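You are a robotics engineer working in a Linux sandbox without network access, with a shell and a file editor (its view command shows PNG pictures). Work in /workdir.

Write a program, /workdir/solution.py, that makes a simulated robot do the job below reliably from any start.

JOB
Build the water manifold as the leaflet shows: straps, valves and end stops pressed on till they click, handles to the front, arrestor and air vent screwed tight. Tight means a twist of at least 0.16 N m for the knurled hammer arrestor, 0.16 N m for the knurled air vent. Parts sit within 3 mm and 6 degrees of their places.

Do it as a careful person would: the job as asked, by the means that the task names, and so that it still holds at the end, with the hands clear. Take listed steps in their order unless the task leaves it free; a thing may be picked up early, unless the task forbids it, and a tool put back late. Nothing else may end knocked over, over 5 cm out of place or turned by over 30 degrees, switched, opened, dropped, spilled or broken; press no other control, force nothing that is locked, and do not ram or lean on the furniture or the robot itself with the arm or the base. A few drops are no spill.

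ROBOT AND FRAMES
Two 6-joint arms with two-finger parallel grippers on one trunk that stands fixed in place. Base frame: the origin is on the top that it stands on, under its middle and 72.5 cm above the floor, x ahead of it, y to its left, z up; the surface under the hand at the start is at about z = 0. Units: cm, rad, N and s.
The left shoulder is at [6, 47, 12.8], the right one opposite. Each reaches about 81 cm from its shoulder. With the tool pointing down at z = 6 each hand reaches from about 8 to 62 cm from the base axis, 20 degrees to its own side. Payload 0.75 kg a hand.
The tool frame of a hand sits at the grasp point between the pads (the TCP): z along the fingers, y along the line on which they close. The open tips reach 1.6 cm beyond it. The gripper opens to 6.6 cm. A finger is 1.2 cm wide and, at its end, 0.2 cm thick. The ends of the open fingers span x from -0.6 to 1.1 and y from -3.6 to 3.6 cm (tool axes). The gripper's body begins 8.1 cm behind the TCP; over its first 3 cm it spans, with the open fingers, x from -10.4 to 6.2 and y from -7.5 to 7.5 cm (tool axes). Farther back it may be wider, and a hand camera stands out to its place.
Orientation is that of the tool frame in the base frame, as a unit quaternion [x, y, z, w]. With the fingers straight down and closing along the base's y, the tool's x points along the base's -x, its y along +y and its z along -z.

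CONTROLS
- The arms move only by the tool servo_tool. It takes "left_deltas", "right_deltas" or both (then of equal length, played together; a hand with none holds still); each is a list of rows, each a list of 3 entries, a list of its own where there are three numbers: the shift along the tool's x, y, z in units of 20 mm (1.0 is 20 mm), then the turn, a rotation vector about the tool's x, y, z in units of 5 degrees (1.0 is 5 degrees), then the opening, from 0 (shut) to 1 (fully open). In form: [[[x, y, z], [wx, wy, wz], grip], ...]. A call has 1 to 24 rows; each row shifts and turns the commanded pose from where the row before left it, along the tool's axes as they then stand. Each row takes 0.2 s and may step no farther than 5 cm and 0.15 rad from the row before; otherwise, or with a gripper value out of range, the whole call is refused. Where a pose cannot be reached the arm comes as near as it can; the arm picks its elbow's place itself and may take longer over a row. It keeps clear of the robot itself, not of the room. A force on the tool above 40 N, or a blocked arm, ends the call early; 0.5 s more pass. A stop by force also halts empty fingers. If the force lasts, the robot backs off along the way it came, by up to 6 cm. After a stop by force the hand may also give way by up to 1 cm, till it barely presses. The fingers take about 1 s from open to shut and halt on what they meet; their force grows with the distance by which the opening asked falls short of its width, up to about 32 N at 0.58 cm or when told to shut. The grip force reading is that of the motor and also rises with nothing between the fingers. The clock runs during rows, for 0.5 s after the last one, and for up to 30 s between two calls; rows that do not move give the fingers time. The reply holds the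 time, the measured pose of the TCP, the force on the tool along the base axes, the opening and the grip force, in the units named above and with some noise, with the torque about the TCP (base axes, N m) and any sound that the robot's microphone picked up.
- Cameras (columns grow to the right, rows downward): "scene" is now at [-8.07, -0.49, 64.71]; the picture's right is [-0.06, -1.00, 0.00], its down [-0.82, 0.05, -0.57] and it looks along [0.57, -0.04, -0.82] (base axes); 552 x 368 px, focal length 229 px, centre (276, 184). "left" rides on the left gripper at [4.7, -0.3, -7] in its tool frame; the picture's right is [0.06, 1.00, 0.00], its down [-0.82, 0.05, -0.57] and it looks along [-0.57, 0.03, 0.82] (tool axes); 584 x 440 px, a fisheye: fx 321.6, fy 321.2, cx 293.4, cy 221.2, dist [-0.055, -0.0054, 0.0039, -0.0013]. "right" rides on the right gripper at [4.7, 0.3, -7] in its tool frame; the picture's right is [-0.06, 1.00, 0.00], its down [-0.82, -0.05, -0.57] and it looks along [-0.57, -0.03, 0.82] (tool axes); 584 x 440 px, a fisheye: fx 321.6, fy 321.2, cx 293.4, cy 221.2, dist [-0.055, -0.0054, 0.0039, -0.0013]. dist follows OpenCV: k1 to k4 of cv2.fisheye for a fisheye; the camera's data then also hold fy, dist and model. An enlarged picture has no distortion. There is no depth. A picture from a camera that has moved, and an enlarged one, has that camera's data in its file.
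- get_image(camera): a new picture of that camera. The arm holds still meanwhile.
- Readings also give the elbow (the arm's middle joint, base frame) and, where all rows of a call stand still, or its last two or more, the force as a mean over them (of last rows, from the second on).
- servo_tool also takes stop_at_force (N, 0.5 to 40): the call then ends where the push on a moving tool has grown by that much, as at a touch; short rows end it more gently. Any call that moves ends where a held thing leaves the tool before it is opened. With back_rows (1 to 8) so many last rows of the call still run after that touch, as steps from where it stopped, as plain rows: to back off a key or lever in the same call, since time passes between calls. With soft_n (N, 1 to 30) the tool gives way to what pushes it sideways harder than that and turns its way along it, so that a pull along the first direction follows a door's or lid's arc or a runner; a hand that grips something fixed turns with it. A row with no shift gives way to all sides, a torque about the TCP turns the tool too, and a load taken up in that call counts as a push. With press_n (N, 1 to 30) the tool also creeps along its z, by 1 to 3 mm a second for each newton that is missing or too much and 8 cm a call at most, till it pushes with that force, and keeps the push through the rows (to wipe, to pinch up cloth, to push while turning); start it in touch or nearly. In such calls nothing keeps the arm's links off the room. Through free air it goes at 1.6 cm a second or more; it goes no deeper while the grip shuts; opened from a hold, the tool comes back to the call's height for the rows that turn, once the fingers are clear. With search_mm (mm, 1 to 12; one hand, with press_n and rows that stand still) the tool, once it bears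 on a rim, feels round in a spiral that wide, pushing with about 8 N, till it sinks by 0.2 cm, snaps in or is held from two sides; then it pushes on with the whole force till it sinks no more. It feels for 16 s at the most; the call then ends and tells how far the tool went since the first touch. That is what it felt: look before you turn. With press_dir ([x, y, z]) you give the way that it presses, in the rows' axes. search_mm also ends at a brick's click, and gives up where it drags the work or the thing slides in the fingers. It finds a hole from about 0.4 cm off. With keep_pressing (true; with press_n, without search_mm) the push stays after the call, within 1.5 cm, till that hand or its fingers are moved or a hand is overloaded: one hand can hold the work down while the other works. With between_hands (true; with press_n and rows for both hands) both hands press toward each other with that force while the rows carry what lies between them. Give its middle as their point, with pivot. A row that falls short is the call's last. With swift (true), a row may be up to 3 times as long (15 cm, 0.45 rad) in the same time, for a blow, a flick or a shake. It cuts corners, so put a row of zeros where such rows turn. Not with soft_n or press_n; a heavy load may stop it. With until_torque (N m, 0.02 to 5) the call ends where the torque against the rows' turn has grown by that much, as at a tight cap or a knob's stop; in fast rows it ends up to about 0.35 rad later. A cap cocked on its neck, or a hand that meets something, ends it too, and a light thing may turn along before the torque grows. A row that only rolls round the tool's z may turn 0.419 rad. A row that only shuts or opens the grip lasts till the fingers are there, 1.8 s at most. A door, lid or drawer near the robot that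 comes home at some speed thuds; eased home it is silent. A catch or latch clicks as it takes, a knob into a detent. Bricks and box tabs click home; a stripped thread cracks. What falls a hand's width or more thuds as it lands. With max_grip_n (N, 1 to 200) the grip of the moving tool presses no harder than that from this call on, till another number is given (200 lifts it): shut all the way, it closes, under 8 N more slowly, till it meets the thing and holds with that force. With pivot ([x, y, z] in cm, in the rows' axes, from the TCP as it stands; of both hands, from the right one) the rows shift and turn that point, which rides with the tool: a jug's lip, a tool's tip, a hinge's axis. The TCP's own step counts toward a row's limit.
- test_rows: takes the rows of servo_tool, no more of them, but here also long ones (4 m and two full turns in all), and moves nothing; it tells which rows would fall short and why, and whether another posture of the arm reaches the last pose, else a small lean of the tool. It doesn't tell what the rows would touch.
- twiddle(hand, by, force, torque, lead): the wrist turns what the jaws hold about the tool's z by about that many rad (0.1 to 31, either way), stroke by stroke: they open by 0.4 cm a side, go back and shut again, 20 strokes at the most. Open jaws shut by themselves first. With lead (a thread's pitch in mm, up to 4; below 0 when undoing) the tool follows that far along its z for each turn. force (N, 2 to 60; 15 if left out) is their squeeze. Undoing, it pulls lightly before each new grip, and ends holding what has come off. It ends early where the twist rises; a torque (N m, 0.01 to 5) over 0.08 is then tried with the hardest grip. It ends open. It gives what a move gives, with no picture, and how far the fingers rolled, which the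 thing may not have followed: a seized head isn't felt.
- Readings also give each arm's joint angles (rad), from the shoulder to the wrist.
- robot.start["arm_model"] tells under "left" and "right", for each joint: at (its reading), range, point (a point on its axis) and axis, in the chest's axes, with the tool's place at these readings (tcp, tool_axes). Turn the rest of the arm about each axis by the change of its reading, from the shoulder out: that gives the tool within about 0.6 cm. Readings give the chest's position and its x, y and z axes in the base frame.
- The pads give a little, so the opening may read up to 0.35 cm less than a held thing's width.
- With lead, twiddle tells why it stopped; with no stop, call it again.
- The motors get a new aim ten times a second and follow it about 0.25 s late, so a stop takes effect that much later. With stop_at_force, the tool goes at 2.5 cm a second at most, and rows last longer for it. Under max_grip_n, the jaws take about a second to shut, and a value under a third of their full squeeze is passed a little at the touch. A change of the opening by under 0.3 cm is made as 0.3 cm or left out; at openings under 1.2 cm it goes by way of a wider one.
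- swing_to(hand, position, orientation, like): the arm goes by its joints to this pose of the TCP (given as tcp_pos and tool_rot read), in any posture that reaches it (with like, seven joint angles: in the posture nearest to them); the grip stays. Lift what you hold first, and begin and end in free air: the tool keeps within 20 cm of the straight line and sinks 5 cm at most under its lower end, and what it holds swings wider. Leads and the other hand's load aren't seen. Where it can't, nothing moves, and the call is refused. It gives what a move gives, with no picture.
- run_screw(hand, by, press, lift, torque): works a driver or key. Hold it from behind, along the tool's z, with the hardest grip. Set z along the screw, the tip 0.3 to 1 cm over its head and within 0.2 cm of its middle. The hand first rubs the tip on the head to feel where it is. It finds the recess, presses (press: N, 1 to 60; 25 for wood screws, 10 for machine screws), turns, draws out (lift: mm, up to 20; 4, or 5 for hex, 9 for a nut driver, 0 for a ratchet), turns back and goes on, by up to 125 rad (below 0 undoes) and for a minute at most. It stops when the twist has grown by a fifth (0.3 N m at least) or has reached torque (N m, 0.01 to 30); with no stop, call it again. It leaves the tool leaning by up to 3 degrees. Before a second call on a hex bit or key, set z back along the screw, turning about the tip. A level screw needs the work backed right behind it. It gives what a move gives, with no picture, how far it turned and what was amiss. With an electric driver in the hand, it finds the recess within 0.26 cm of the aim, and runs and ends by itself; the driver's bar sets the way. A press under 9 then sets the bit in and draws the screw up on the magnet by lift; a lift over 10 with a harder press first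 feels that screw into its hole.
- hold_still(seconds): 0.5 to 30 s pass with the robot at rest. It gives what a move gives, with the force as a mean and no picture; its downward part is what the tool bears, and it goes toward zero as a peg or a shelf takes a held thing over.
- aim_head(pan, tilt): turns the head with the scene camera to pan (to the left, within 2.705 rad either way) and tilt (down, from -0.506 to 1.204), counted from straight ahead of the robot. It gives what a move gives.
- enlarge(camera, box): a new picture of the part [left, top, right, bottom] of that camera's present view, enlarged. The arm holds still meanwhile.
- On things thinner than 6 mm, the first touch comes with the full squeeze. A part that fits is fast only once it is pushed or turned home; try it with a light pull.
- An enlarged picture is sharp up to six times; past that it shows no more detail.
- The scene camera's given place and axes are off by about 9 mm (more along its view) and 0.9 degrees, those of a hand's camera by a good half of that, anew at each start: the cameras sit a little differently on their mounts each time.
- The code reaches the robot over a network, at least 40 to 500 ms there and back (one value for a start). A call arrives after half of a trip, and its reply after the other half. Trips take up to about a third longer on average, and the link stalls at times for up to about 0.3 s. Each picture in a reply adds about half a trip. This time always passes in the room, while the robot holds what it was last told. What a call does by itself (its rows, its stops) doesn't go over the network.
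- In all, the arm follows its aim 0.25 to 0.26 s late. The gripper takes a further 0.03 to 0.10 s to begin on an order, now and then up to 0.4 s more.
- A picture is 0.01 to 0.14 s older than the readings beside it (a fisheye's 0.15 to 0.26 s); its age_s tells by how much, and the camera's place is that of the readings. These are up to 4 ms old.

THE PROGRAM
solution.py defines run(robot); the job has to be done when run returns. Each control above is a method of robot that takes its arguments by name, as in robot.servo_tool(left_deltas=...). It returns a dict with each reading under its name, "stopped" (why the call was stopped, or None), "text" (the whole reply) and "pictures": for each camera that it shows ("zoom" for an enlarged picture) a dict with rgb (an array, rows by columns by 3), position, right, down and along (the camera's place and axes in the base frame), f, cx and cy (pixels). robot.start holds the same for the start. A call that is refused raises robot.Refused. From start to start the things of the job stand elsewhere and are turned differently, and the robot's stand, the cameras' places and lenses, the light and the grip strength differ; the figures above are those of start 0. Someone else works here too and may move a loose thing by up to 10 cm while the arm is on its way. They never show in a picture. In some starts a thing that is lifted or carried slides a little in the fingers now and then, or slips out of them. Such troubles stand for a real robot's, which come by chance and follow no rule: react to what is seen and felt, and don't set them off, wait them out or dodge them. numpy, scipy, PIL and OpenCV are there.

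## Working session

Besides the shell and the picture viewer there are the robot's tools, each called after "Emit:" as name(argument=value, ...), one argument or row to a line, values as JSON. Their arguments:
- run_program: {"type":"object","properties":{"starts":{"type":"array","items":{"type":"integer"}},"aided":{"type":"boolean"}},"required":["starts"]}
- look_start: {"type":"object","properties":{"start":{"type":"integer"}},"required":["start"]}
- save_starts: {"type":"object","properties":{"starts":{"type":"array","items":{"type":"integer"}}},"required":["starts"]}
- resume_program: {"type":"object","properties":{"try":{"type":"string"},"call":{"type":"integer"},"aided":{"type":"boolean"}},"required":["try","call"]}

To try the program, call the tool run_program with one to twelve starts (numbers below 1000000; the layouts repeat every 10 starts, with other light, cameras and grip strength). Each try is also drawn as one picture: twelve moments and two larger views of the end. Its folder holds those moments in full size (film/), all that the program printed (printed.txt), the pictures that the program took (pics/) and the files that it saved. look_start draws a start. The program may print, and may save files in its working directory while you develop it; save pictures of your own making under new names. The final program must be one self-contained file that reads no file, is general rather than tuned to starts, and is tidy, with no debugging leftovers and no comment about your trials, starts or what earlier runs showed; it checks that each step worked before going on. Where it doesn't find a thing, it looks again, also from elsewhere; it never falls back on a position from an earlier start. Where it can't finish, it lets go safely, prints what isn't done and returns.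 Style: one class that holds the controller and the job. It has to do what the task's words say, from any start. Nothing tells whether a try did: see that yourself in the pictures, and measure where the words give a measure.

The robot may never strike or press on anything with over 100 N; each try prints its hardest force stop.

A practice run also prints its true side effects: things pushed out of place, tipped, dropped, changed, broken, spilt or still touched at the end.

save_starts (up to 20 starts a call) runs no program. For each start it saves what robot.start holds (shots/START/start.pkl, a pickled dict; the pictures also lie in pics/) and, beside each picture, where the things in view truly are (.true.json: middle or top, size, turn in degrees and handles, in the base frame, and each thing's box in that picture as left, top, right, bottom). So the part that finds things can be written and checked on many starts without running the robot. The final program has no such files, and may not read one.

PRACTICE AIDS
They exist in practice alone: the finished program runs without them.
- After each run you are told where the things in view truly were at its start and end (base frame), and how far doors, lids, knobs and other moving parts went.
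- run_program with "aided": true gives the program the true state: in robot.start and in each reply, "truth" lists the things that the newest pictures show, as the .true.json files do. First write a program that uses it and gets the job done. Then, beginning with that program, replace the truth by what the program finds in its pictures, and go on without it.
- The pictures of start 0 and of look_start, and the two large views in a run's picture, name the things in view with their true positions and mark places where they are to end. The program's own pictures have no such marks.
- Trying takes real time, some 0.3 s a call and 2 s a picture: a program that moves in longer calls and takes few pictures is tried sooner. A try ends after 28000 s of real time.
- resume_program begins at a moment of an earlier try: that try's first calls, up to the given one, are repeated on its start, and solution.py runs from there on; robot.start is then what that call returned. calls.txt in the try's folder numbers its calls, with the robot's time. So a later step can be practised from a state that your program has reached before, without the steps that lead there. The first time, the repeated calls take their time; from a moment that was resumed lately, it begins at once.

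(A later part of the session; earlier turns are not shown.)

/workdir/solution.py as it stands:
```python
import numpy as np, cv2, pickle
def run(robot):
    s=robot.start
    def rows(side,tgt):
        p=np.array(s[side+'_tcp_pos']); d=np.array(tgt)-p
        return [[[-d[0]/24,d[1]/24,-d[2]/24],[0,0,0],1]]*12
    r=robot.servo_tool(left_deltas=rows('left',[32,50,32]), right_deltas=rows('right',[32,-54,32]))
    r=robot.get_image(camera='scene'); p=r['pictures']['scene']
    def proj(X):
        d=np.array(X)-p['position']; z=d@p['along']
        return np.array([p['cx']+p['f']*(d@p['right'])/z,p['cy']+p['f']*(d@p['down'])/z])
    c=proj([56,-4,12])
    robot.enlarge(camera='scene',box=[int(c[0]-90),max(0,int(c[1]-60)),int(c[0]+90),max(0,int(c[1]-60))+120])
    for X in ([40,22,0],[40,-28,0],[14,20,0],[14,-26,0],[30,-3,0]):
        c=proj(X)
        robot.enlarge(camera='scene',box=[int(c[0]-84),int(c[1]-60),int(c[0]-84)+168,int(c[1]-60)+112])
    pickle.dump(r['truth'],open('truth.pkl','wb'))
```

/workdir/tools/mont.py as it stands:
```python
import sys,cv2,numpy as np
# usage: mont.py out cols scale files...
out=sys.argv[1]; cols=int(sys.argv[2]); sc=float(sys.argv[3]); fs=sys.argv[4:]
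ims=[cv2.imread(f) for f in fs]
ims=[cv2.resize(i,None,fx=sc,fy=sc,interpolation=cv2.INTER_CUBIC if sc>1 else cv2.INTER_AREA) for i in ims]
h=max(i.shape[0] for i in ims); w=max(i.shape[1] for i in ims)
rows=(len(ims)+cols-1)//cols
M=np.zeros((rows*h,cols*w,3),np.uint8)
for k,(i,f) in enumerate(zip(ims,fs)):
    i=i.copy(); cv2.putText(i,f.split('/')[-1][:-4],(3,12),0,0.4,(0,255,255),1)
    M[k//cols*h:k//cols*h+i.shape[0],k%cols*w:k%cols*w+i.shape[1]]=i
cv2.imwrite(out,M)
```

Emit:
run_program(
  starts=[1,2,3,4,5,6,7,8,9],
  aided=true,
)

```text
start 1: the program ran to its end; ended at 5 s after 8 calls; force stops 0; side effects: none; picture: runs/003_start1/film.png
truly, at the start (base frame, cm): blue manifold bar middle [44.9, 0.4, 2.4], turned -89.0 degrees; blue pex pipe middle [35.4, 25.9, 4.9], turned -86.0 degrees; blue pex pipe middle [40.4, 26.2, 4.9], turned -86.0 degrees; blue pex pipe middle [45.4, 26.6, 4.9], turned -86.0 degrees; blue pex pipe middle [35.8, 20.9, 4.9], turned -86.0 degrees; red manifold bar middle [39.7, -5.2, 2.4], turned -89.0 degrees; red pex pipe middle [40.8, 21.3, 4.9], turned -86.0 degrees; red pex pipe middle [45.8, 21.6, 4.9], turned -86.0 degrees; blue shut-off valve middle [19.3, 19.9, 3.1], turned -101.0 degrees; blue shut-off valve middle [11.7, 15.8, 3.1], turned -120.0 degrees; blue shut-off valve middle [15.3, 27.4, 1.2], turned -42.0 degrees; blue shut-off valve middle [25.6, 21.9, 3.1], turned -106.0 degrees; knurled hammer arrestor middle [43.3, -27.6, 5.4], turned -72.0 degrees; red shut-off valve middle [23.0, -28.3, 3.1], turned -67.0 degrees; red shut-off valve middle [10.9, -25.4, 3.1], turned -63.0 degrees; brass end stop middle [30.7, -28.8, 1.5], turned -61.0 degrees
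truly, at the end (base frame, cm): blue manifold bar middle [44.9, 0.4, 2.4], turned -89.0 degrees; blue pex pipe middle [35.4, 25.9, 4.9], turned -86.0 degrees; blue pex pipe middle [40.4, 26.2, 4.9], turned -86.0 degrees; blue pex pipe middle [45.4, 26.6, 4.9], turned -86.0 degrees; blue pex pipe middle [35.8, 20.9, 4.9], turned -86.0 degrees; red manifold bar middle [39.7, -5.2, 2.4], turned -89.0 degrees; red pex pipe middle [40.8, 21.3, 4.9], turned -86.0 degrees; red pex pipe middle [45.8, 21.6, 4.9], turned -86.0 degrees; blue shut-off valve middle [19.3, 19.9, 3.1], turned -101.0 degrees; blue shut-off valve middle [11.7, 15.8, 3.1], turned -120.0 degrees; blue shut-off valve middle [15.3, 27.4, 1.2], turned -42.0 degrees; blue shut-off valve middle [25.6, 21.9, 3.1], turned -106.0 degrees; knurled hammer arrestor middle [43.3, -27.6, 5.4], turned -72.0 degrees; red shut-off valve middle [23.0, -28.3, 3.1], turned -67.0 degrees; red shut-off valve middle [10.9, -25.4, 3.1], turned -63.0 degrees; brass end stop middle [30.7, -28.8, 1.5], turned -61.0 degrees

start 2: the program ran to its end; ended at 4 s after 8 calls; force stops 0; side effects: none; picture: runs/003_start2/film.png
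truly, at the start (base frame, cm): blue manifold bar middle [43.4, -6.2, 2.4], turned -92.0 degrees; blue pex pipe middle [40.4, 27.6, 4.9], turned -95.0 degrees; blue pex pipe middle [45.4, 27.2, 4.9], turned -95.0 degrees; blue pex pipe middle [50.4, 26.7, 4.9], turned -95.0 degrees; blue pex pipe middle [40.0, 22.7, 4.9], turned -95.0 degrees; red manifold bar middle [8.6, -11.5, 2.4], turned -92.0 degrees; red pex pipe middle [44.9, 22.2, 4.9], turned -95.0 degrees; red pex pipe middle [49.9, 21.7, 4.9], turned -95.0 degrees; blue shut-off valve middle [18.4, 18.1, 3.1], turned -112.0 degrees; blue shut-off valve middle [10.6, 18.6, 1.2], turned -75.0 degrees; blue shut-off valve middle [31.4, 26.3, 3.1], turned -52.0 degrees; blue shut-off valve middle [31.2, 20.3, 3.1], turned -70.0 degrees; knurled hammer arrestor middle [45.0, -26.3, 5.4], turned -87.0 degrees; red shut-off valve middle [14.5, -24.5, 3.1], turned -62.0 degrees; red shut-off valve middle [22.6, -35.4, 3.1], turned -106.0 degrees; brass end stop middle [25.3, -28.3, 1.5], turned -86.0 degrees
truly, at the end (base frame, cm): blue manifold bar middle [43.4, -6.2, 2.4], turned -92.0 degrees; blue pex pipe middle [40.4, 27.6, 4.9], turned -95.0 degrees; blue pex pipe middle [45.4, 27.2, 4.9], turned -95.0 degrees; blue pex pipe middle [50.4, 26.7, 4.9], turned -95.0 degrees; blue pex pipe middle [40.0, 22.7, 4.9], turned -95.0 degrees; red manifold bar middle [8.6, -11.5, 2.4], turned -92.0 degrees; red pex pipe middle [44.9, 22.2, 4.9], turned -95.0 degrees; red pex pipe middle [49.9, 21.7, 4.9], turned -95.0 degrees; blue shut-off valve middle [18.4, 18.1, 3.1], turned -112.0 degrees; blue shut-off valve middle [10.6, 18.6, 1.2], turned -75.0 degrees; blue shut-off valve middle [31.4, 26.3, 3.1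], turned -52.0 degrees; blue shut-off valve middle [31.2, 20.3, 3.1], turned -70.0 degrees; knurled hammer arrestor middle [45.0, -26.3, 5.4], turned -87.0 degrees; red shut-off valve middle [14.5, -24.5, 3.1], turned -62.0 degrees; red shut-off valve middle [22.6, -35.4, 3.1], turned -106.0 degrees; brass end stop middle [25.3, -28.3, 1.5], turned -86.0 degrees

start 3: the program ran to its end; ended at 8 s after 8 calls; force stops 0; side effects: none; picture: runs/003_start3/film.png
truly, at the start (base frame, cm): blue manifold bar middle [45.4, -4.6, 2.4], turned -88.0 degrees; blue pex pipe middle [42.3, 26.5, 4.9], turned -88.0 degrees; blue pex pipe middle [47.3, 26.7, 4.9], turned -88.0 degrees; blue pex pipe middle [52.3, 26.8, 4.9], turned -88.0 degrees; blue pex pipe middle [42.5, 21.5, 4.9], turned -88.0 degrees; red manifold bar middle [39.7, -3.2, 2.4], turned -92.0 degrees; red pex pipe middle [47.5, 21.7, 4.9], turned -88.0 degrees; red pex pipe middle [52.5, 21.8, 4.9], turned -88.0 degrees; blue shut-off valve middle [14.1, 6.1, 3.1], turned -90.0 degrees; blue shut-off valve middle [11.3, 19.2, 1.2], turned -27.0 degrees; blue shut-off valve middle [20.6, 26.5, 3.1], turned -66.0 degrees; blue shut-off valve middle [33.0, 20.0, 3.1], turned -114.0 degrees; knurled hammer arrestor middle [34.4, -26.4, 5.4], turned -88.0 degrees; red shut-off valve middle [7.4, -22.4, 3.1], turned -65.0 degrees; red shut-off valve middle [17.9, -35.5, 3.1], turned -101.0 degrees; brass end stop middle [40.0, -28.2, 1.5], turned -78.0 degrees
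truly, at the end (base frame, cm): blue manifold bar middle [45.4, -4.6, 2.4], turned -88.0 degrees; blue pex pipe middle [42.3, 26.5, 4.9], turned -88.0 degrees; blue pex pipe middle [47.3, 26.7, 4.9], turned -88.0 degrees; blue pex pipe middle [52.3, 26.8, 4.9], turned -88.0 degrees; blue pex pipe middle [42.5, 21.5, 4.9], turned -88.0 degrees; red manifold bar middle [39.7, -3.2, 2.4], turned -92.0 degrees; red pex pipe middle [47.5, 21.7, 4.9], turned -88.0 degrees; red pex pipe middle [52.5, 21.8, 4.9], turned -88.0 degrees; blue shut-off valve middle [14.1, 6.1, 3.1], turned -90.0 degrees; blue shut-off valve middle [11.3, 19.2, 1.2], turned -27.0 degrees; blue shut-off valve middle [20.6, 26.5, 3.1], turned -66.0 degrees; blue shut-off valve middle [33.0, 20.0, 3.1], turned -114.0 degrees; knurled hammer arrestor middle [34.4, -26.4, 5.4], turned -88.0 degrees; red shut-off valve middle [7.4, -22.4, 3.1], turned -65.0 degrees; red shut-off valve middle [17.9, -35.5, 3.1], turned -101.0 degrees; brass end stop middle [40.0, -28.2, 1.5], turned -78.0 degrees

start 4: the program ran to its end; ended at 4 s after 8 calls; force stops 0; side effects: none; picture: runs/003_start4/film.png
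truly, at the start (base frame, cm): blue manifold bar middle [45.6, -8.8, 2.4], turned -90.0 degrees; blue pex pipe middle [36.7, 24.2, 4.9], turned -93.0 degrees; blue pex pipe middle [41.7, 24.0, 4.9], turned -93.0 degrees; blue pex pipe middle [46.7, 23.7, 4.9], turned -93.0 degrees; blue pex pipe middle [36.4, 19.2, 4.9], turned -93.0 degrees; red manifold bar middle [40.8, -6.1, 2.4], turned -89.0 degrees; red pex pipe middle [41.4, 19.0, 4.9], turned -93.0 degrees; red pex pipe middle [46.4, 18.7, 4.9], turned -93.0 degrees; blue shut-off valve middle [10.8, 14.7, 3.1], turned -118.0 degrees; blue shut-off valve middle [14.2, 22.3, 1.2], turned -17.0 degrees; blue shut-off valve middle [7.2, 31.1, 3.1], turned -79.0 degrees; blue shut-off valve middle [23.2, 22.2, 3.1], turned -116.0 degrees; knurled hammer arrestor middle [34.6, -28.0, 5.4], turned -74.0 degrees; red shut-off valve middle [12.0, -16.8, 3.1], turned -110.0 degrees; red shut-off valve middle [11.4, -30.7, 3.1], turned -99.0 degrees; brass end stop middle [24.4, -28.2, 1.5], turned -96.0 degrees
truly, at the end (base frame, cm): blue manifold bar middle [45.6, -8.8, 2.4], turned -90.0 degrees; blue pex pipe middle [36.7, 24.2, 4.9], turned -93.0 degrees; blue pex pipe middle [41.7, 24.0, 4.9], turned -93.0 degrees; blue pex pipe middle [46.7, 23.7, 4.9], turned -93.0 degrees; blue pex pipe middle [36.4, 19.2, 4.9], turned -93.0 degrees; red manifold bar middle [40.8, -6.1, 2.4], turned -89.0 degrees; red pex pipe middle [41.4, 19.0, 4.9], turned -93.0 degrees; red pex pipe middle [46.4, 18.7, 4.9], turned -93.0 degrees; blue shut-off valve middle [10.8, 14.7, 3.1], turned -118.0 degrees; blue shut-off valve middle [14.2, 22.3, 1.2], turned -17.0 degrees; blue shut-off valve middle [7.2, 31.1, 3.1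], turned -79.0 degrees; blue shut-off valve middle [23.2, 22.2, 3.1], turned -116.0 degrees; knurled hammer arrestor middle [34.6, -28.0, 5.4], turned -74.0 degrees; red shut-off valve middle [12.0, -16.8, 3.1], turned -110.0 degrees; red shut-off valve middle [11.4, -30.7, 3.1], turned -99.0 degrees; brass end stop middle [24.4, -28.2, 1.5], turned -96.0 degrees

start 5: the program ran to its end; ended at 4 s after 8 calls; force stops 0; side effects: none; picture: runs/003_start5/film.png
truly, at the start (base frame, cm): blue manifold bar middle [50.2, -4.1, 2.4], turned -90.0 degrees; blue pex pipe middle [44.0, 32.1, 4.9], turned -96.0 degrees; blue pex pipe middle [49.0, 31.6, 4.9], turned -96.0 degrees; blue pex pipe middle [53.9, 31.0, 4.9], turned -96.0 degrees; blue pex pipe middle [43.5, 27.1, 4.9], turned -96.0 degrees; red manifold bar middle [44.8, 0.3, 2.4], turned -90.0 degrees; red pex pipe middle [48.4, 26.6, 4.9], turned -96.0 degrees; red pex pipe middle [53.4, 26.1, 4.9], turned -96.0 degrees; blue shut-off valve middle [15.3, 15.9, 3.1], turned -71.0 degrees; blue shut-off valve middle [12.6, 29.6, 3.1], turned -100.0 degrees; blue shut-off valve middle [19.5, 27.1, 3.1], turned -79.0 degrees; blue shut-off valve middle [22.6, 22.0, 3.1], turned -86.0 degrees; knurled hammer arrestor middle [44.8, -23.3, 5.4], turned -95.0 degrees; red shut-off valve middle [19.3, -16.9, 3.1], turned -91.0 degrees; red shut-off valve middle [27.3, -31.1, 3.1], turned -51.0 degrees; brass end stop middle [26.1, -21.8, 1.5], turned -83.0 degrees
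truly, at the end (base frame, cm): blue manifold bar middle [50.2, -4.1, 2.4], turned -90.0 degrees; blue pex pipe middle [44.0, 32.1, 4.9], turned -96.0 degrees; blue pex pipe middle [49.0, 31.6, 4.9], turned -96.0 degrees; blue pex pipe middle [53.9, 31.0, 4.9], turned -96.0 degrees; blue pex pipe middle [43.5, 27.1, 4.9], turned -96.0 degrees; red manifold bar middle [44.8, 0.3, 2.4], turned -90.0 degrees; red pex pipe middle [48.4, 26.6, 4.9], turned -96.0 degrees; red pex pipe middle [53.4, 26.1, 4.9], turned -96.0 degrees; blue shut-off valve middle [15.3, 15.9, 3.1], turned -71.0 degrees; blue shut-off valve middle [12.6, 29.6, 3.1], turned -100.0 degrees; blue shut-off valve middle [19.5, 27.1, 3.1], turned -79.0 degrees; blue shut-off valve middle [22.6, 22.0, 3.1], turned -86.0 degrees; knurled hammer arrestor middle [44.8, -23.3, 5.4], turned -95.0 degrees; red shut-off valve middle [19.3, -16.9, 3.1], turned -91.0 degrees; red shut-off valve middle [27.3, -31.1, 3.1], turned -51.0 degrees; brass end stop middle [26.1, -21.8, 1.5], turned -83.0 degrees

start 6: the program ran to its end; ended at 7 s after 8 calls; force stops 0; side effects: none; picture: runs/003_start6/film.png
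truly, at the start (base frame, cm): blue manifold bar middle [46.8, -13.0, 2.4], turned 93.0 degrees; blue pex pipe middle [38.9, 26.8, 4.9], turned -87.0 degrees; blue pex pipe middle [43.9, 27.0, 4.9], turned -87.0 degrees; blue pex pipe middle [48.9, 27.3, 4.9], turned -87.0 degrees; blue pex pipe middle [39.1, 21.8, 4.9], turned -87.0 degrees; red manifold bar middle [40.6, -7.0, 2.4], turned -93.0 degrees; red pex pipe middle [44.1, 22.0, 4.9], turned -87.0 degrees; red pex pipe middle [49.1, 22.3, 4.9], turned -87.0 degrees; blue shut-off valve middle [20.9, 18.1, 1.2], turned -57.0 degrees; blue shut-off valve middle [13.1, 14.6, 3.1], turned -69.0 degrees; blue shut-off valve middle [7.6, 23.1, 3.1], turned -58.0 degrees; blue shut-off valve middle [30.2, 17.3, 3.1], turned -97.0 degrees; knurled hammer arrestor middle [40.6, -27.0, 5.4], turned -73.0 degrees; red shut-off valve middle [11.4, -19.1, 3.1], turned -92.0 degrees; red shut-off valve middle [18.7, -28.5, 3.1], turned -127.0 degrees; brass end stop middle [27.6, -27.6, 1.5], turned -82.0 degrees
truly, at the end (base frame, cm): blue manifold bar middle [46.8, -13.0, 2.4], turned 93.0 degrees; blue pex pipe middle [38.9, 26.8, 4.9], turned -87.0 degrees; blue pex pipe middle [43.9, 27.0, 4.9], turned -87.0 degrees; blue pex pipe middle [48.9, 27.3, 4.9], turned -87.0 degrees; blue pex pipe middle [39.1, 21.8, 4.9], turned -87.0 degrees; red manifold bar middle [40.6, -7.0, 2.4], turned -93.0 degrees; red pex pipe middle [44.1, 22.0, 4.9], turned -87.0 degrees; red pex pipe middle [49.1, 22.3, 4.9], turned -87.0 degrees; blue shut-off valve middle [20.9, 18.1, 1.2], turned -57.0 degrees; blue shut-off valve middle [13.1, 14.6, 3.1], turned -69.0 degrees; blue shut-off valve middle [7.6, 23.1, 3.1],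 turned -58.0 degrees; blue shut-off valve middle [30.2, 17.3, 3.1], turned -97.0 degrees; knurled hammer arrestor middle [40.6, -27.0, 5.4], turned -73.0 degrees; red shut-off valve middle [11.4, -19.1, 3.1], turned -92.0 degrees; red shut-off valve middle [18.7, -28.5, 3.1], turned -127.0 degrees; brass end stop middle [27.6, -27.6, 1.5], turned -82.0 degrees

start 7: the program ran to its end; ended at 4 s after 8 calls; force stops 0; side effects: none; picture: runs/003_start7/film.png
truly, at the start (base frame, cm): blue manifold bar middle [36.1, -4.3, 2.4], turned -90.0 degrees; blue pex pipe middle [24.4, 22.2, 4.9], turned -83.0 degrees; blue pex pipe middle [29.4, 22.8, 4.9], turned -83.0 degrees; blue pex pipe middle [34.4, 23.4, 4.9], turned -83.0 degrees; blue pex pipe middle [25.1, 17.2, 4.9], turned -83.0 degrees; red manifold bar middle [29.8, -3.5, 2.4], turned -87.0 degrees; red pex pipe middle [30.0, 17.8, 4.9], turned -83.0 degrees; red pex pipe middle [35.0, 18.5, 4.9], turned -83.0 degrees; blue shut-off valve middle [7.2, 18.7, 3.1], turned -81.0 degrees; blue shut-off valve middle [13.5, 26.0, 3.1], turned -122.0 degrees; blue shut-off valve middle [2.3, 26.4, 3.1], turned -86.0 degrees; blue shut-off valve middle [17.8, 16.8, 3.1], turned -91.0 degrees; knurled hammer arrestor middle [31.8, -30.2, 1.5], turned -101.0 degrees; red shut-off valve middle [0.5, -27.9, 3.1], turned -60.0 degrees; red shut-off valve middle [10.7, -29.6, 3.1], turned -77.0 degrees; brass end stop middle [20.4, -26.3, 1.5], turned -96.0 degrees
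truly, at the end (base frame, cm): blue manifold bar middle [36.1, -4.3, 2.4], turned -90.0 degrees; blue pex pipe middle [24.4, 22.2, 4.9], turned -83.0 degrees; blue pex pipe middle [29.4, 22.8, 4.9], turned -83.0 degrees; blue pex pipe middle [34.4, 23.4, 4.9], turned -83.0 degrees; blue pex pipe middle [25.1, 17.2, 4.9], turned -83.0 degrees; red manifold bar middle [29.8, -3.5, 2.4], turned -87.0 degrees; red pex pipe middle [30.0, 17.8, 4.9], turned -83.0 degrees; red pex pipe middle [35.0, 18.5, 4.9], turned -83.0 degrees; blue shut-off valve middle [7.2, 18.7, 3.1], turned -81.0 degrees; blue shut-off valve middle [13.5, 26.0, 3.1], turned -122.0 degrees; blue shut-off valve middle [2.3, 26.4, 3.1], turned -86.0 degrees; blue shut-off valve middle [17.8, 16.8, 3.1], turned -91.0 degrees; knurled hammer arrestor middle [31.8, -30.2, 1.5], turned -101.0 degrees; red shut-off valve middle [0.5, -27.9, 3.1], turned -60.0 degrees; red shut-off valve middle [10.7, -29.6, 3.1], turned -77.0 degrees; brass end stop middle [20.4, -26.3, 1.5], turned -96.0 degrees

start 8: the program ran to its end; ended at 8 s after 8 calls; force stops 0; side effects: none; picture: runs/003_start8/film.png
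truly, at the start (base frame, cm): blue manifold bar middle [46.1, -4.9, 2.4], turned -89.0 degrees; blue pex pipe middle [34.7, 25.5, 4.9], turned -90.0 degrees; blue pex pipe middle [39.7, 25.5, 4.9], turned -90.0 degrees; blue pex pipe middle [44.7, 25.5, 4.9], turned -90.0 degrees; blue pex pipe middle [34.7, 20.5, 4.9], turned -90.0 degrees; red manifold bar middle [40.2, -6.5, 2.4], turned -88.0 degrees; red pex pipe middle [39.7, 20.5, 4.9], turned -90.0 degrees; red pex pipe middle [44.7, 20.5, 4.9], turned -90.0 degrees; blue shut-off valve middle [9.4, 7.5, 1.2], turned -90.0 degrees; blue shut-off valve middle [18.3, 25.0, 3.1], turned -56.0 degrees; blue shut-off valve middle [27.8, 25.8, 3.1], turned -106.0 degrees; blue shut-off valve middle [24.6, 17.6, 3.1], turned -104.0 degrees; knurled hammer arrestor middle [38.0, -27.3, 5.4], turned -95.0 degrees; red shut-off valve middle [11.6, -17.0, 3.1], turned -105.0 degrees; red shut-off valve middle [17.1, -31.5, 3.1], turned -75.0 degrees; brass end stop middle [22.7, -27.7, 1.5], turned -95.0 degrees
truly, at the end (base frame, cm): blue manifold bar middle [46.1, -4.9, 2.4], turned -89.0 degrees; blue pex pipe middle [34.7, 25.5, 4.9], turned -90.0 degrees; blue pex pipe middle [39.7, 25.5, 4.9], turned -90.0 degrees; blue pex pipe middle [44.7, 25.5, 4.9], turned -90.0 degrees; blue pex pipe middle [34.7, 20.5, 4.9], turned -90.0 degrees; red manifold bar middle [40.2, -6.5, 2.4], turned -88.0 degrees; red pex pipe middle [39.7, 20.5, 4.9], turned -90.0 degrees; red pex pipe middle [44.7, 20.5, 4.9], turned -90.0 degrees; blue shut-off valve middle [9.4, 7.5, 1.2], turned -90.0 degrees; blue shut-off valve middle [18.3, 25.0, 3.1], turned -56.0 degrees; blue shut-off valve middle [27.8, 25.8, 3.1],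 turned -106.0 degrees; blue shut-off valve middle [24.6, 17.6, 3.1], turned -104.0 degrees; knurled hammer arrestor middle [38.0, -27.3, 5.4], turned -95.0 degrees; red shut-off valve middle [11.6, -17.0, 3.1], turned -105.0 degrees; red shut-off valve middle [17.1, -31.5, 3.1], turned -75.0 degrees; brass end stop middle [22.7, -27.7, 1.5], turned -95.0 degrees

start 9: the program ran to its end; ended at 6 s after 8 calls; force stops 0; side effects: none; picture: runs/003_start9/film.png
truly, at the start (base frame, cm): blue manifold bar middle [35.6, -8.0, 2.4], turned -88.0 degrees; blue pex pipe middle [24.6, 25.3, 4.9], turned -93.0 degrees; blue pex pipe middle [29.6, 25.0, 4.9], turned -93.0 degrees; blue pex pipe middle [34.6, 24.7, 4.9], turned -93.0 degrees; blue pex pipe middle [24.3, 20.3, 4.9], turned -93.0 degrees; red manifold bar middle [29.1, -4.7, 2.4], turned -89.0 degrees; red pex pipe middle [29.3, 20.0, 4.9], turned -93.0 degrees; red pex pipe middle [34.3, 19.7, 4.9], turned -93.0 degrees; blue shut-off valve middle [8.4, 19.7, 3.1], turned -90.0 degrees; blue shut-off valve middle [-0.7, 12.9, 3.1], turned -108.0 degrees; blue shut-off valve middle [7.7, 31.1, 1.2], turned -132.0 degrees; blue shut-off valve middle [16.3, 18.8, 3.1], turned -84.0 degrees; knurled hammer arrestor middle [25.9, -26.7, 5.4], turned -85.0 degrees; red shut-off valve middle [7.1, -29.3, 3.1], turned -88.0 degrees; red shut-off valve middle [-2.9, -22.2, 3.1], turned -71.0 degrees; brass end stop middle [18.9, -28.6, 1.5], turned -98.0 degrees
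truly, at the end (base frame, cm): blue manifold bar middle [35.6, -8.0, 2.4], turned -88.0 degrees; blue pex pipe middle [24.6, 25.3, 4.9], turned -93.0 degrees; blue pex pipe middle [29.6, 25.0, 4.9], turned -93.0 degrees; blue pex pipe middle [34.6, 24.7, 4.9], turned -93.0 degrees; blue pex pipe middle [24.3, 20.3, 4.9], turned -93.0 degrees; red manifold bar middle [29.1, -4.7, 2.4], turned -89.0 degrees; red pex pipe middle [29.3, 20.0, 4.9], turned -93.0 degrees; red pex pipe middle [34.3, 19.7, 4.9], turned -93.0 degrees; blue shut-off valve middle [8.4, 19.7, 3.1], turned -90.0 degrees; blue shut-off valve middle [-0.7, 12.9, 3.1], turned -108.0 degrees; blue shut-off valve middle [7.7, 31.1, 1.2], turned -132.0 degrees; blue shut-off valve middle [16.3, 18.8, 3.1], turned -84.0 degrees; knurled hammer arrestor middle [25.9, -26.7, 5.4], turned -85.0 degrees; red shut-off valve middle [7.1, -29.3, 3.1], turned -88.0 degrees; red shut-off valve middle [-2.9, -22.2, 3.1], turned -71.0 degrees; brass end stop middle [18.9, -28.6, 1.5], turned -98.0 degrees
```

```bash
cd /workdir; ls runs; ls runs/*start9 runs/*start9/pics; python3 tools/mont.py /tmp/a.png 3 1.15 runs/*start[1-9]/pics/003_zoom.png
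```

```text
002_start0
003_start1
003_start2
003_start3
003_start4
003_start5
003_start6
003_start7
003_start8
003_start9
runs/003_start9:
calls.txt
film
film.png
pics
printed.txt
solution.py
truth.pkl

runs/003_start9/pics:
000_left.json
000_left.png
000_right.json
000_right.png
000_scene.json
000_scene.png
002_scene.json
002_scene.png
003_zoom.json
003_zoom.png
004_zoom.json
004_zoom.png
005_zoom.json
005_zoom.png
006_zoom.json
006_zoom.png
007_zoom.json
007_zoom.png
008_zoom.json
008_zoom.png
```

View /tmp/a.png

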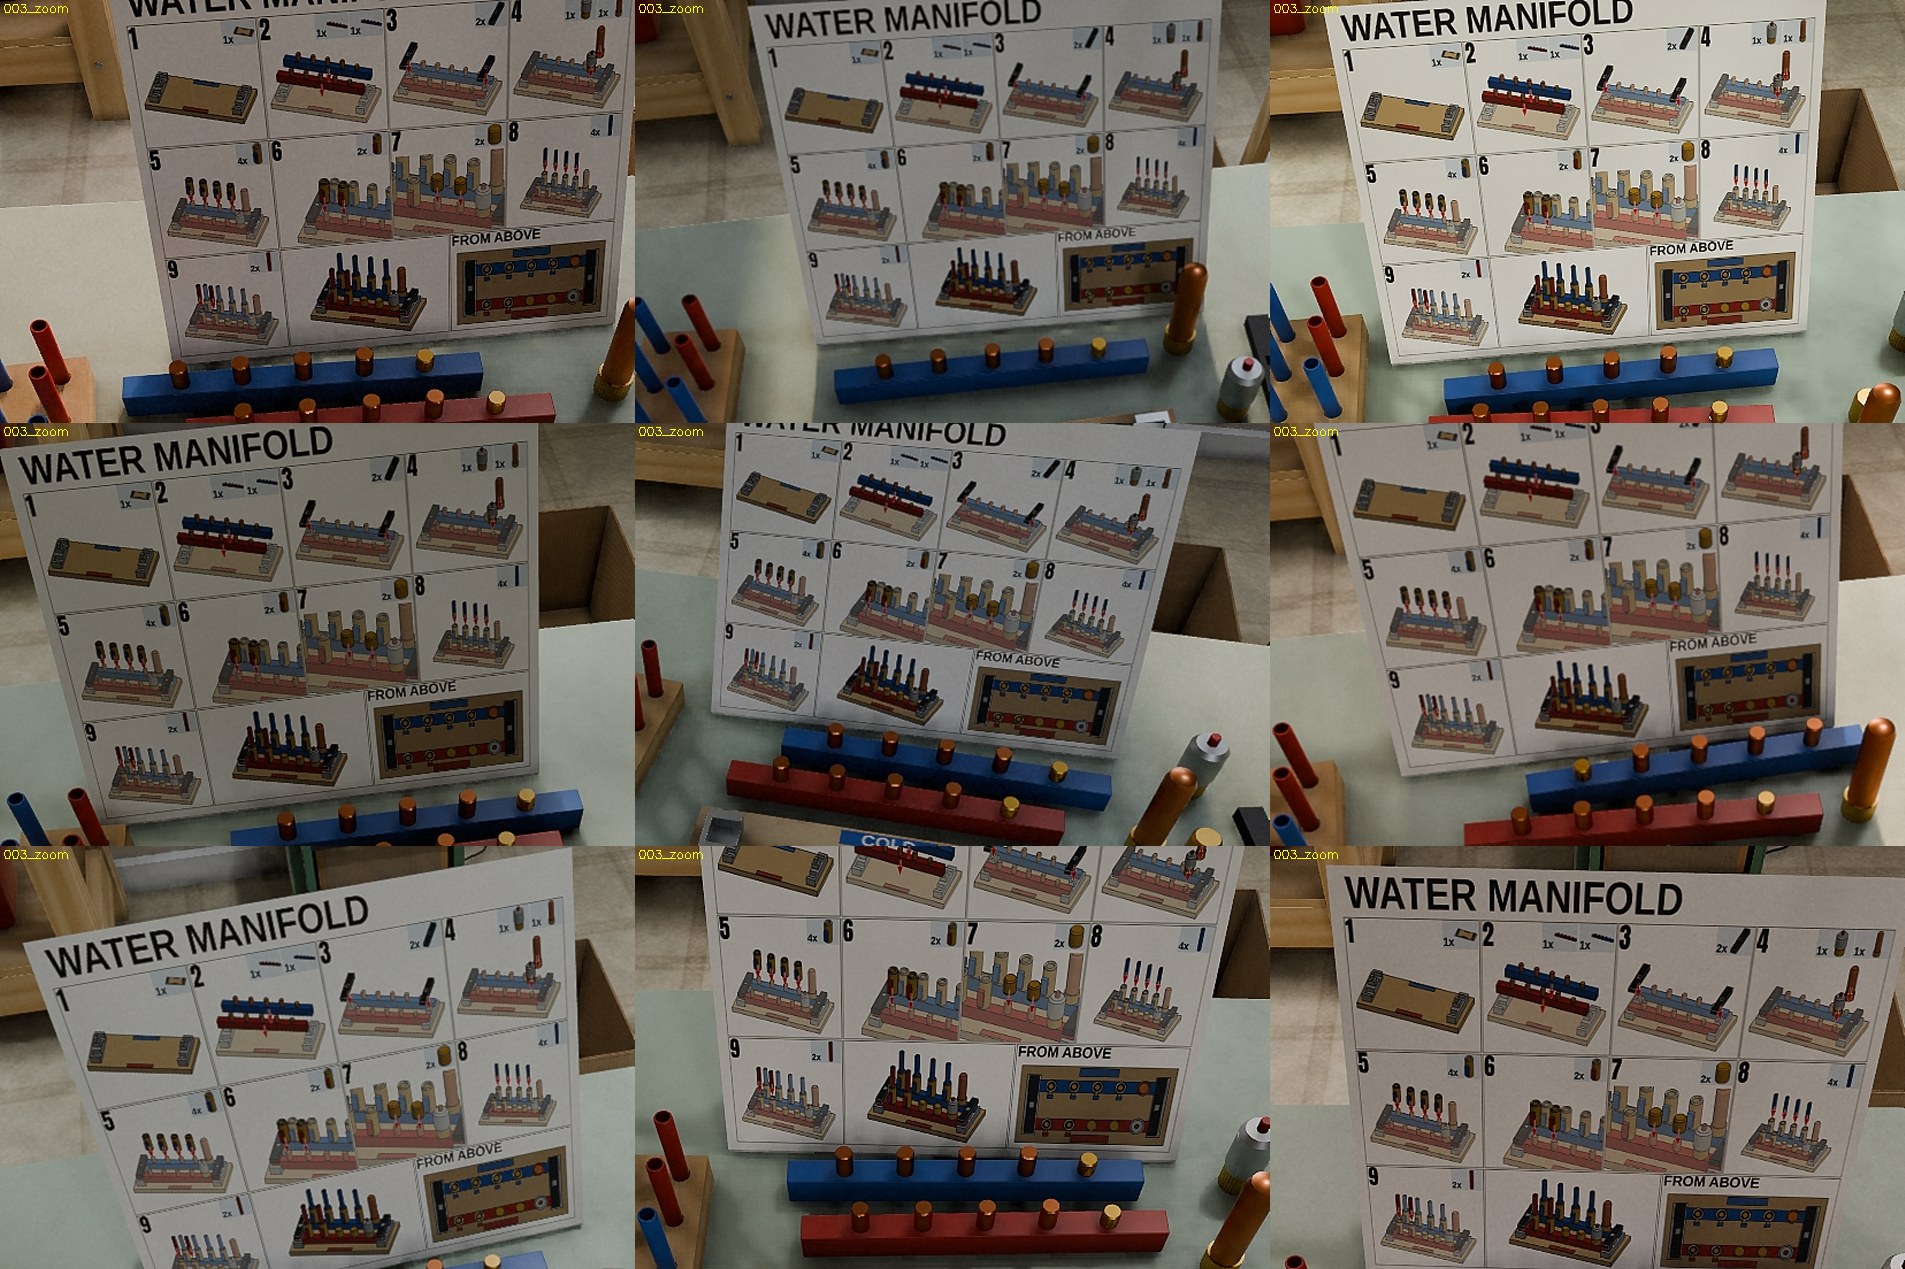

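```bash
cd /workdir; python3 tools/mont.py /tmp/a.png 3 1.15 runs/*start[1-9]/pics/002_scene.png
```

```text
(no output)
```

View /tmp/a.png

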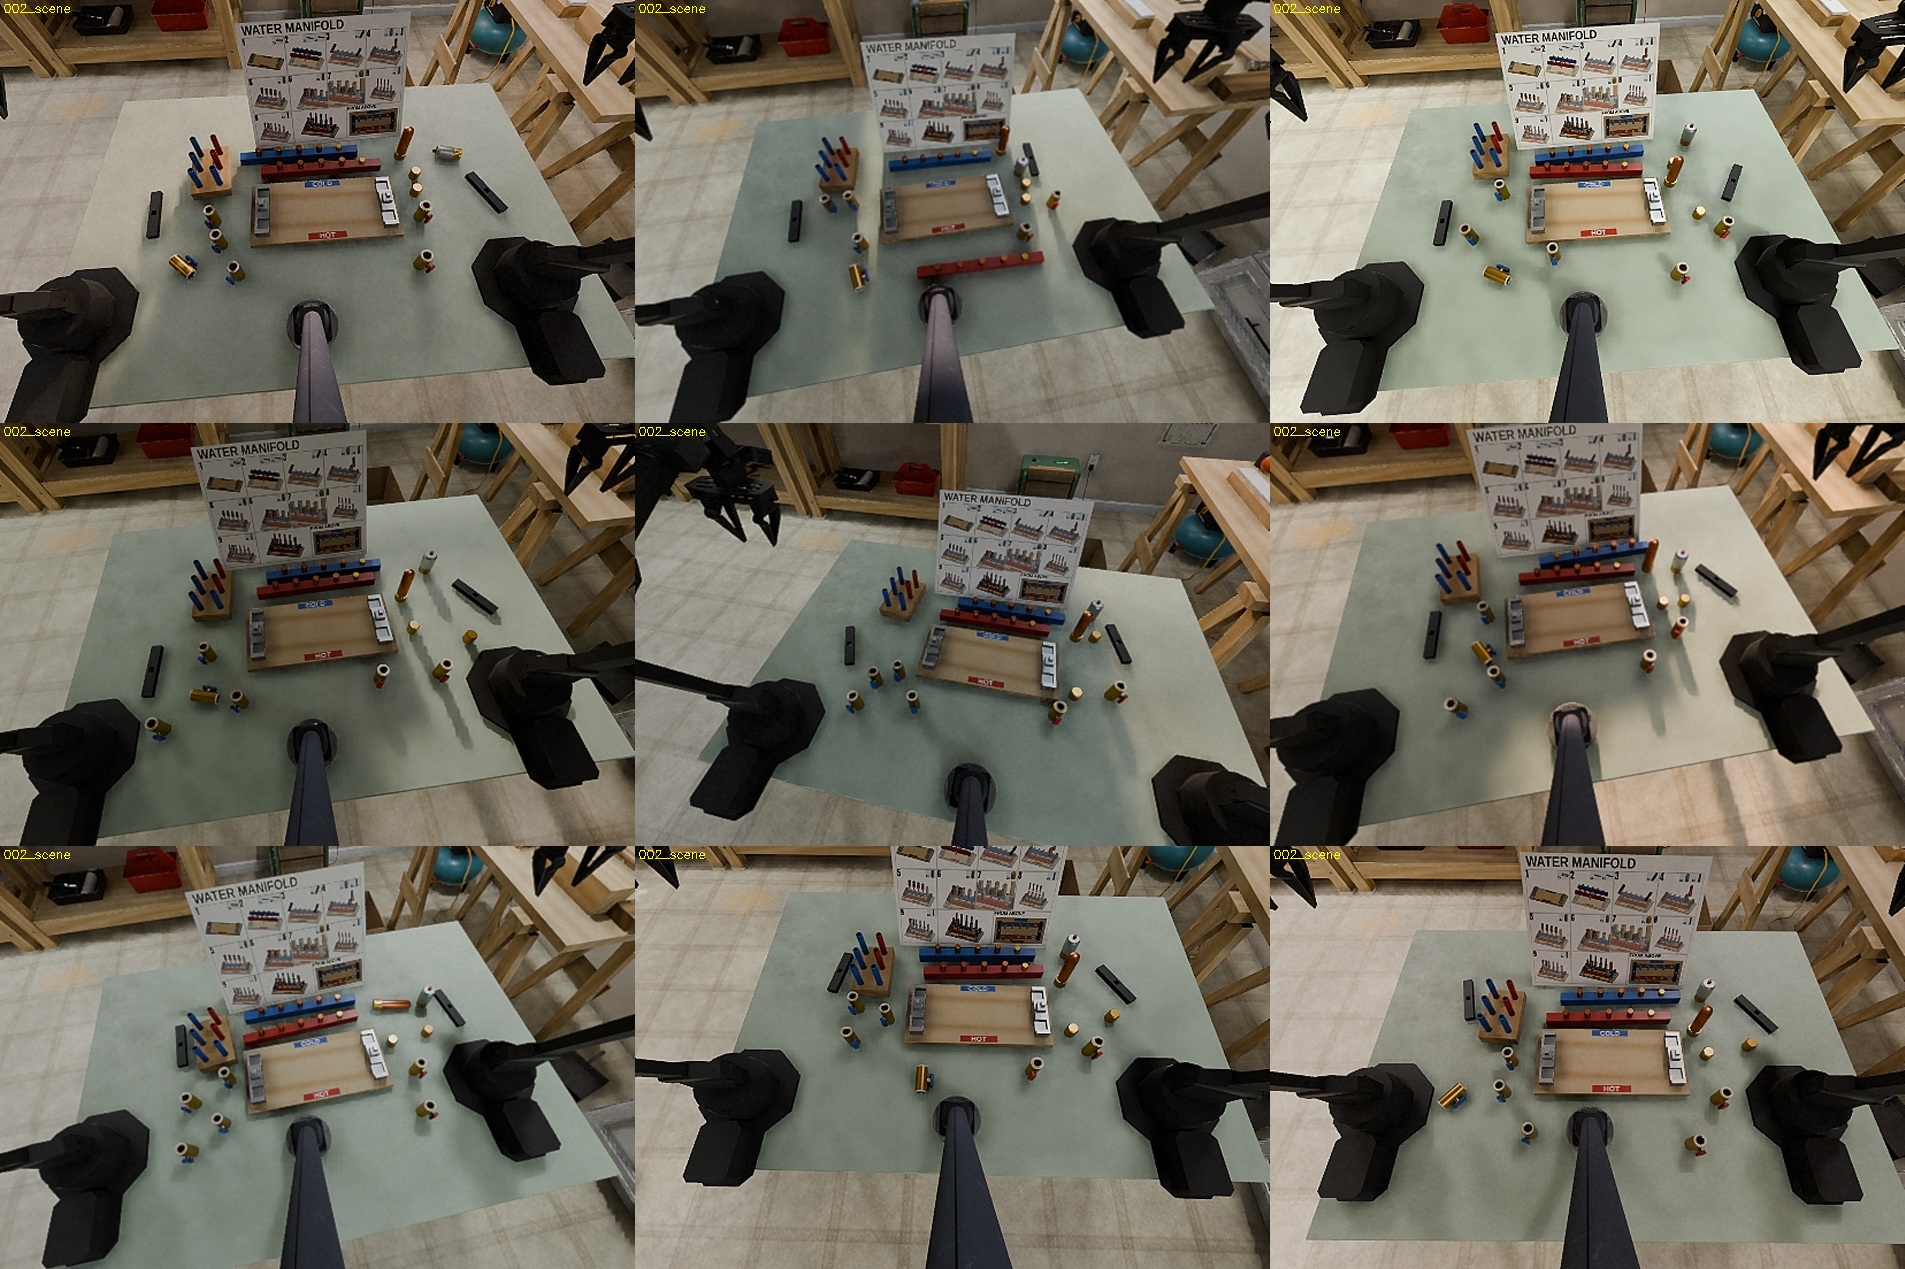

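```bash
cd /workdir; cat > tools/base.py <<'EOF'
import numpy as np, cv2, pickle, math
from scipy.spatial.transform import Rotation as Rot
np.set_printoptions(precision=2,suppress=True,linewidth=200)
DOWN=np.diag([-1.,1,-1])
def rz(d): return Rot.from_euler('z',d,degrees=True).as_matrix()
def rx(d): return Rot.from_euler('x',d,degrees=True).as_matrix()
def ry(d): return Rot.from_euler('y',d,degrees=True).as_matrix()
def rv(R): return Rot.from_matrix(R).as_rotvec()
def ex(w): return Rot.from_rotvec(w).as_matrix()
class Dev:
    def __init__(s,robot):
        s.robot=robot; s.r=robot.start; s.log=[]
        s.cmd={h:(np.array(s.r[h+'_tcp_pos']),DOWN.copy()) for h in('left','right')}
        s.grip={'left':1,'right':1}; s.n=0
    def pose(s,h): return np.array(s.r[h+'_tcp_pos']),Rot.from_quat(s.r[h+'_tool_rot']).as_matrix()
    def note(s,tag,h):
        p,R=s.pose(h); c,C=s.cmd[h]
        print(s.n,tag,h[0],'t',s.r['t'],'p',p,'err',p-c,'rot',np.degrees(rv(R@C.T)),'F',s.r[h+'_wrist_force'],'T',s.r[h+'_ft_torque'],'w',s.r[h+'_width'],s.r[h+'_gripper_force'],s.r['stopped'] or '',s.extra())
    def extra(s):
        keep=[l for l in s.r['text'].split('\n') if not l.startswith(('t:','left_','right_','left joints','right joints','chest','head pan'))]
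        return ' | '.join(keep)
    def call(s,name,**k):
        r=getattr(s.robot,name)(**k); s.n+=1
        if 't' in r and 'left_tcp_pos' in r: s.r=r
        return r
    def swing(s,h,p,R):
        s.call('swing_to',hand=h,position=[float(x) for x in p],orientation=Rot.from_matrix(R).as_quat().tolist()); s.cmd[h]=(np.array(p,float),R); s.note('swing',h)
    def go(s,h,p=None,R=None,grip=None,step=2.0,tail=0,tag='go',**k):
        c,C=s.cmd[h]; p=c if p is None else np.array(p,float); R=C if R is None else R
        if grip is not None: s.grip[h]=grip
        w=rv(C.T@R); n=max(1,int(math.ceil(max(np.linalg.norm(p-c)/step,np.linalg.norm(w)/0.12))))
        rows=[]; A=C
        for i in range(n):
            rows.append([(A.T@(p-c)/n/2).tolist(),(np.degrees(w)/n/5).tolist(),s.grip[h]]); A=A@ex(w/n)
        rows+=[[[0,0,0],[0,0,0],s.grip[h]]]*tail
        for i in range(0,len(rows),24): s.call('servo_tool',**{h+'_deltas':rows[i:i+24]},**k)
        s.cmd[h]=(p,R)
        if tag: s.note(tag,h)
    def rel(s,h,d,**k): s.go(h,s.cmd[h][0]+np.array(d,float),**k)
    def pic(s,c,box=None):
        r=s.call('get_image',camera=c) if box is None else s.call('enlarge',camera=c,box=box)
        p=r['pictures'][c if box is None else 'zoom']
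        s.log.append(dict(n=s.n,cam=c,box=box,pic=p,r={k:v for k,v in s.r.items() if k not in('pictures','text')},cmd=dict(s.cmd)))
        return p
    def save(s): pickle.dump(dict(log=s.log,model=s.robot.start.get('arm_model')),open('log.pkl','wb'))
EOF
cat > /tmp/e.py <<'EOF'
def run(robot):
    d=Dev(robot)
    d.go('left',tail=2); d.go('right',tail=2)
    d.swing('left',[30,45,28],DOWN)
    d.go('left',tail=3)
    h='right'
    d.swing(h,[22,-10,22],DOWN); d.go(h,tail=3); d.pic(h); d.pic('scene'); d.pic('scene',[220,80,400,200])
    for ax in range(3):
        for sg in (1,-1):
            for k in range(5):
                v=np.zeros(3); v[ax]=0.15*sg; d.rel(h,v,tag='small')
    for p,R in [([24,-3,20],DOWN),([26,-16,14],DOWN),([30,-16,10],DOWN),([30,-22,12],rz(60)@DOWN),([32,-8,12],rz(-60)@DOWN),([28,5,14],DOWN),([32,11,11],DOWN),([30,0,25],rz(90)@DOWN),([34,-3,25],rz(-90)@DOWN),([40,-3,18],DOWN),([20,-3,14],ry(-25)@DOWN),([36,-3,18],ry(25)@DOWN)]:
        d.go(h,p,R,tail=2); d.pic(h)
    d.go(h,[30,-16,12],DOWN,tail=2); d.pic(h); d.pic(h,[146,60,438,280])
    for g in (0.7,0.4,0.2,0):
        d.go(h,grip=g,tail=4); d.pic(h)
    d.go(h,[30,-12,22],DOWN,grip=1,tail=2)
    d.swing('left',[28,14,26],rx(-60)@rz(90)@DOWN); d.pic('left'); d.pic('scene')
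    d.save()
EOF
cat tools/base.py /tmp/e.py > solution.py
```

```text
(no output)
```

Emit:
run_program(
  starts=[0],
)

```text
start 0: the program ran to its end; ended at 86 s after 79 calls; force stops 0; side effects: none; picture: runs/004_start0/film.png
truly, at the start (base frame, cm): blue manifold bar middle [51.1, -7.0, 2.4], turned -90.0 degrees; blue pex pipe middle [43.0, 32.7, 4.9], turned -90.0 degrees; blue pex pipe middle [48.0, 32.7, 4.9], turned -90.0 degrees; blue pex pipe middle [53.0, 32.8, 4.9], turned -90.0 degrees; blue pex pipe middle [43.0, 27.7, 4.9], turned -90.0 degrees; red manifold bar middle [44.5, 1.5, 2.4], turned -87.0 degrees; red pex pipe middle [48.0, 27.7, 4.9], turned -90.0 degrees; red pex pipe middle [53.0, 27.8, 4.9], turned -90.0 degrees; blue shut-off valve middle [19.9, 21.1, 3.1], turned -82.0 degrees; blue shut-off valve middle [25.6, 27.8, 3.1], turned -75.0 degrees; blue shut-off valve middle [16.6, 26.7, 3.1], turned -68.0 degrees; blue shut-off valve middle [32.9, 25.1, 3.1], turned -98.0 degrees; knurled hammer arrestor middle [41.7, -25.2, 5.4], turned -74.0 degrees; red shut-off valve middle [17.1, -17.0, 3.1], turned -81.0 degrees; red shut-off valve middle [23.1, -31.4, 3.1], turned -83.0 degrees; brass end stop middle [23.3, -24.1, 1.5], turned -93.0 degrees
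truly, at the end (base frame, cm): blue manifold bar middle [51.1, -7.0, 2.4], turned -90.0 degrees; blue pex pipe middle [43.0, 32.7, 4.9], turned -90.0 degrees; blue pex pipe middle [48.0, 32.7, 4.9], turned -90.0 degrees; blue pex pipe middle [53.0, 32.8, 4.9], turned -90.0 degrees; blue pex pipe middle [43.0, 27.7, 4.9], turned -90.0 degrees; red manifold bar middle [44.5, 1.5, 2.4], turned -87.0 degrees; red pex pipe middle [48.0, 27.7, 4.9], turned -90.0 degrees; red pex pipe middle [53.0, 27.8, 4.9], turned -90.0 degrees; blue shut-off valve middle [19.9, 21.1, 3.1], turned -82.0 degrees; blue shut-off valve middle [25.6, 27.8, 3.1], turned -75.0 degrees; blue shut-off valve middle [16.6, 26.7, 3.1], turned -68.0 degrees; blue shut-off valve middle [32.9, 25.1, 3.1], turned -98.0 degrees; knurled hammer arrestor middle [41.7, -25.2, 5.4], turned -74.0 degrees; red shut-off valve middle [17.1, -17.0, 3.1], turned -81.0 degrees; red shut-off valve middle [23.1, -31.4, 3.1], turned -83.0 degrees; brass end stop middle [23.3, -24.1, 1.5], turned -93.0 degrees
 
48 go r t 46.2 p [31.94 -8.5  11.1 ] err [-0.06 -0.5  -0.9 ] rot [-1.08  0.89  0.1 ] F [-1.7, -3.6, -1.4] T [0.02, -0.04, 0.06] w 6.6 0.1  
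50 go r t 49.2 p [28.13  4.7  12.91] err [ 0.13 -0.3  -1.09] rot [-1.15  0.57 -0.57] F [-2.6, -6.3, -1.9] T [0.03, -0.02, 0.0] w 6.6 0.1  
52 go r t 50.1 p [28.3   5.12 12.68] err [-3.7  -5.88  1.68] rot [-1.15  0.57 -0.46] F [-1.5, -4.4, -1.2] T [0.04, -0.03, -0.06] w 6.6 0.0  right hand out of reach, approached as far as the arm can: row 1 (row 1: the arm is stretched; short by 1.4 cm and 0.0 rad)
54 go r t 54.0 p [26.24 -5.21 26.15] err [-3.76 -5.21  1.15] rot [-1.78  0.81  0.16] F [3.4, 6.2, 2.9] T [0.0, 0.04, -0.03] w 6.6 0.1  
57 go r t 61.1 p [30.31 -8.17 26.12] err [-3.69 -5.17  1.12] rot [-1.7   1.22  0.65] F [1.3, 2.7, 0.7] T [0.02, 0.0, 0.02] w 6.6 0.0  
59 go r t 65.1 p [36.16 -8.5  19.98] err [-3.84 -5.5   1.98] rot [-0.69  0.34 -0.34] F [-0.1, 0.5, 0.9] T [-0.02, 0.05, -0.01] w 6.6 0.1  
61 go r t 67.6 p [21.5  -8.56 16.44] err [ 1.5  -5.56  2.44] rot [-1.64  7.05 -0.01] F [1.5, 4.8, 0.5] T [-0.05, 0.03, 0.02] w 6.6 0.1  right hand out of reach, approached as far as the arm can: row 9 (row 9: the arm would meet the robot's body; short by 1.5 cm and 0.035 rad)
63 go r t 70.2 p [36.35 -8.62 18.67] err [ 0.35 -5.62  0.67] rot [-0.81  2.77  0.06] F [-4.3, -5.1, -1.8] T [0.03, -0.07, -0.01] w 6.6 0.0  right hand out of reach, approached as far as the arm can: row 9 (row 9: joint 5 at its end (1 is at the shoulder); short by 1.5 cm and 0.07 rad)
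65 go r t 72.9 p [ 30.19 -21.86  12.98] err [ 0.19 -5.86  0.98] rot [-0.69  3.44 -0.11] F [2.6, 1.6, 0.6] T [0.02, 0.0, 0.02] w 6.6 0.1  
68 go r t 75.0 p [ 30.15 -21.89  12.98] err [ 0.15 -5.89  0.98] rot [-0.69  3.32 -0.11] F [2.9, 2.6, 0.7] T [-0.01, 0.05, 0.01] w 4.6 0.0  
70 go r t 76.9 p [ 30.14 -21.9   12.97] err [ 0.14 -5.9   0.97] rot [-0.69  3.32 -0.11] F [2.9, 0.9, 0.9] T [-0.04, 0.04, 0.0] w 2.6 0.0  
72 go r t 78.8 p [ 30.13 -21.91  12.96] err [ 0.13 -5.91  0.96] rot [-0.69  3.32 -0.23] F [2.2, 1.4, 0.1] T [-0.04, 0.02, 0.05] w 1.3 0.1  
74 go r t 80.8 p [ 30.11 -21.91  12.97] err [ 0.11 -5.91  0.97] rot [-0.69  3.44 -0.11] F [1.7, 1.7, -1.0] T [0.07, -0.04, 0.03] w 0.0 24.8  
76 go r t 83.1 p [ 30.28 -17.78  23.2 ] err [ 0.28 -5.78  1.2 ] rot [-0.8   3.09 -0.23] F [-2.6, -3.0, -2.8] T [0.01, 0.01, 0.06] w 6.6 0.2  
77 swing l t 85.1 p [28.13 14.19 25.61] err [ 0.13  0.19 -0.39] rot [ 0.52 -0.33 -0.09] F [0.2, 0.0, 1.6] T [0.05, -0.03, -0.03] w 6.6 0.1
```

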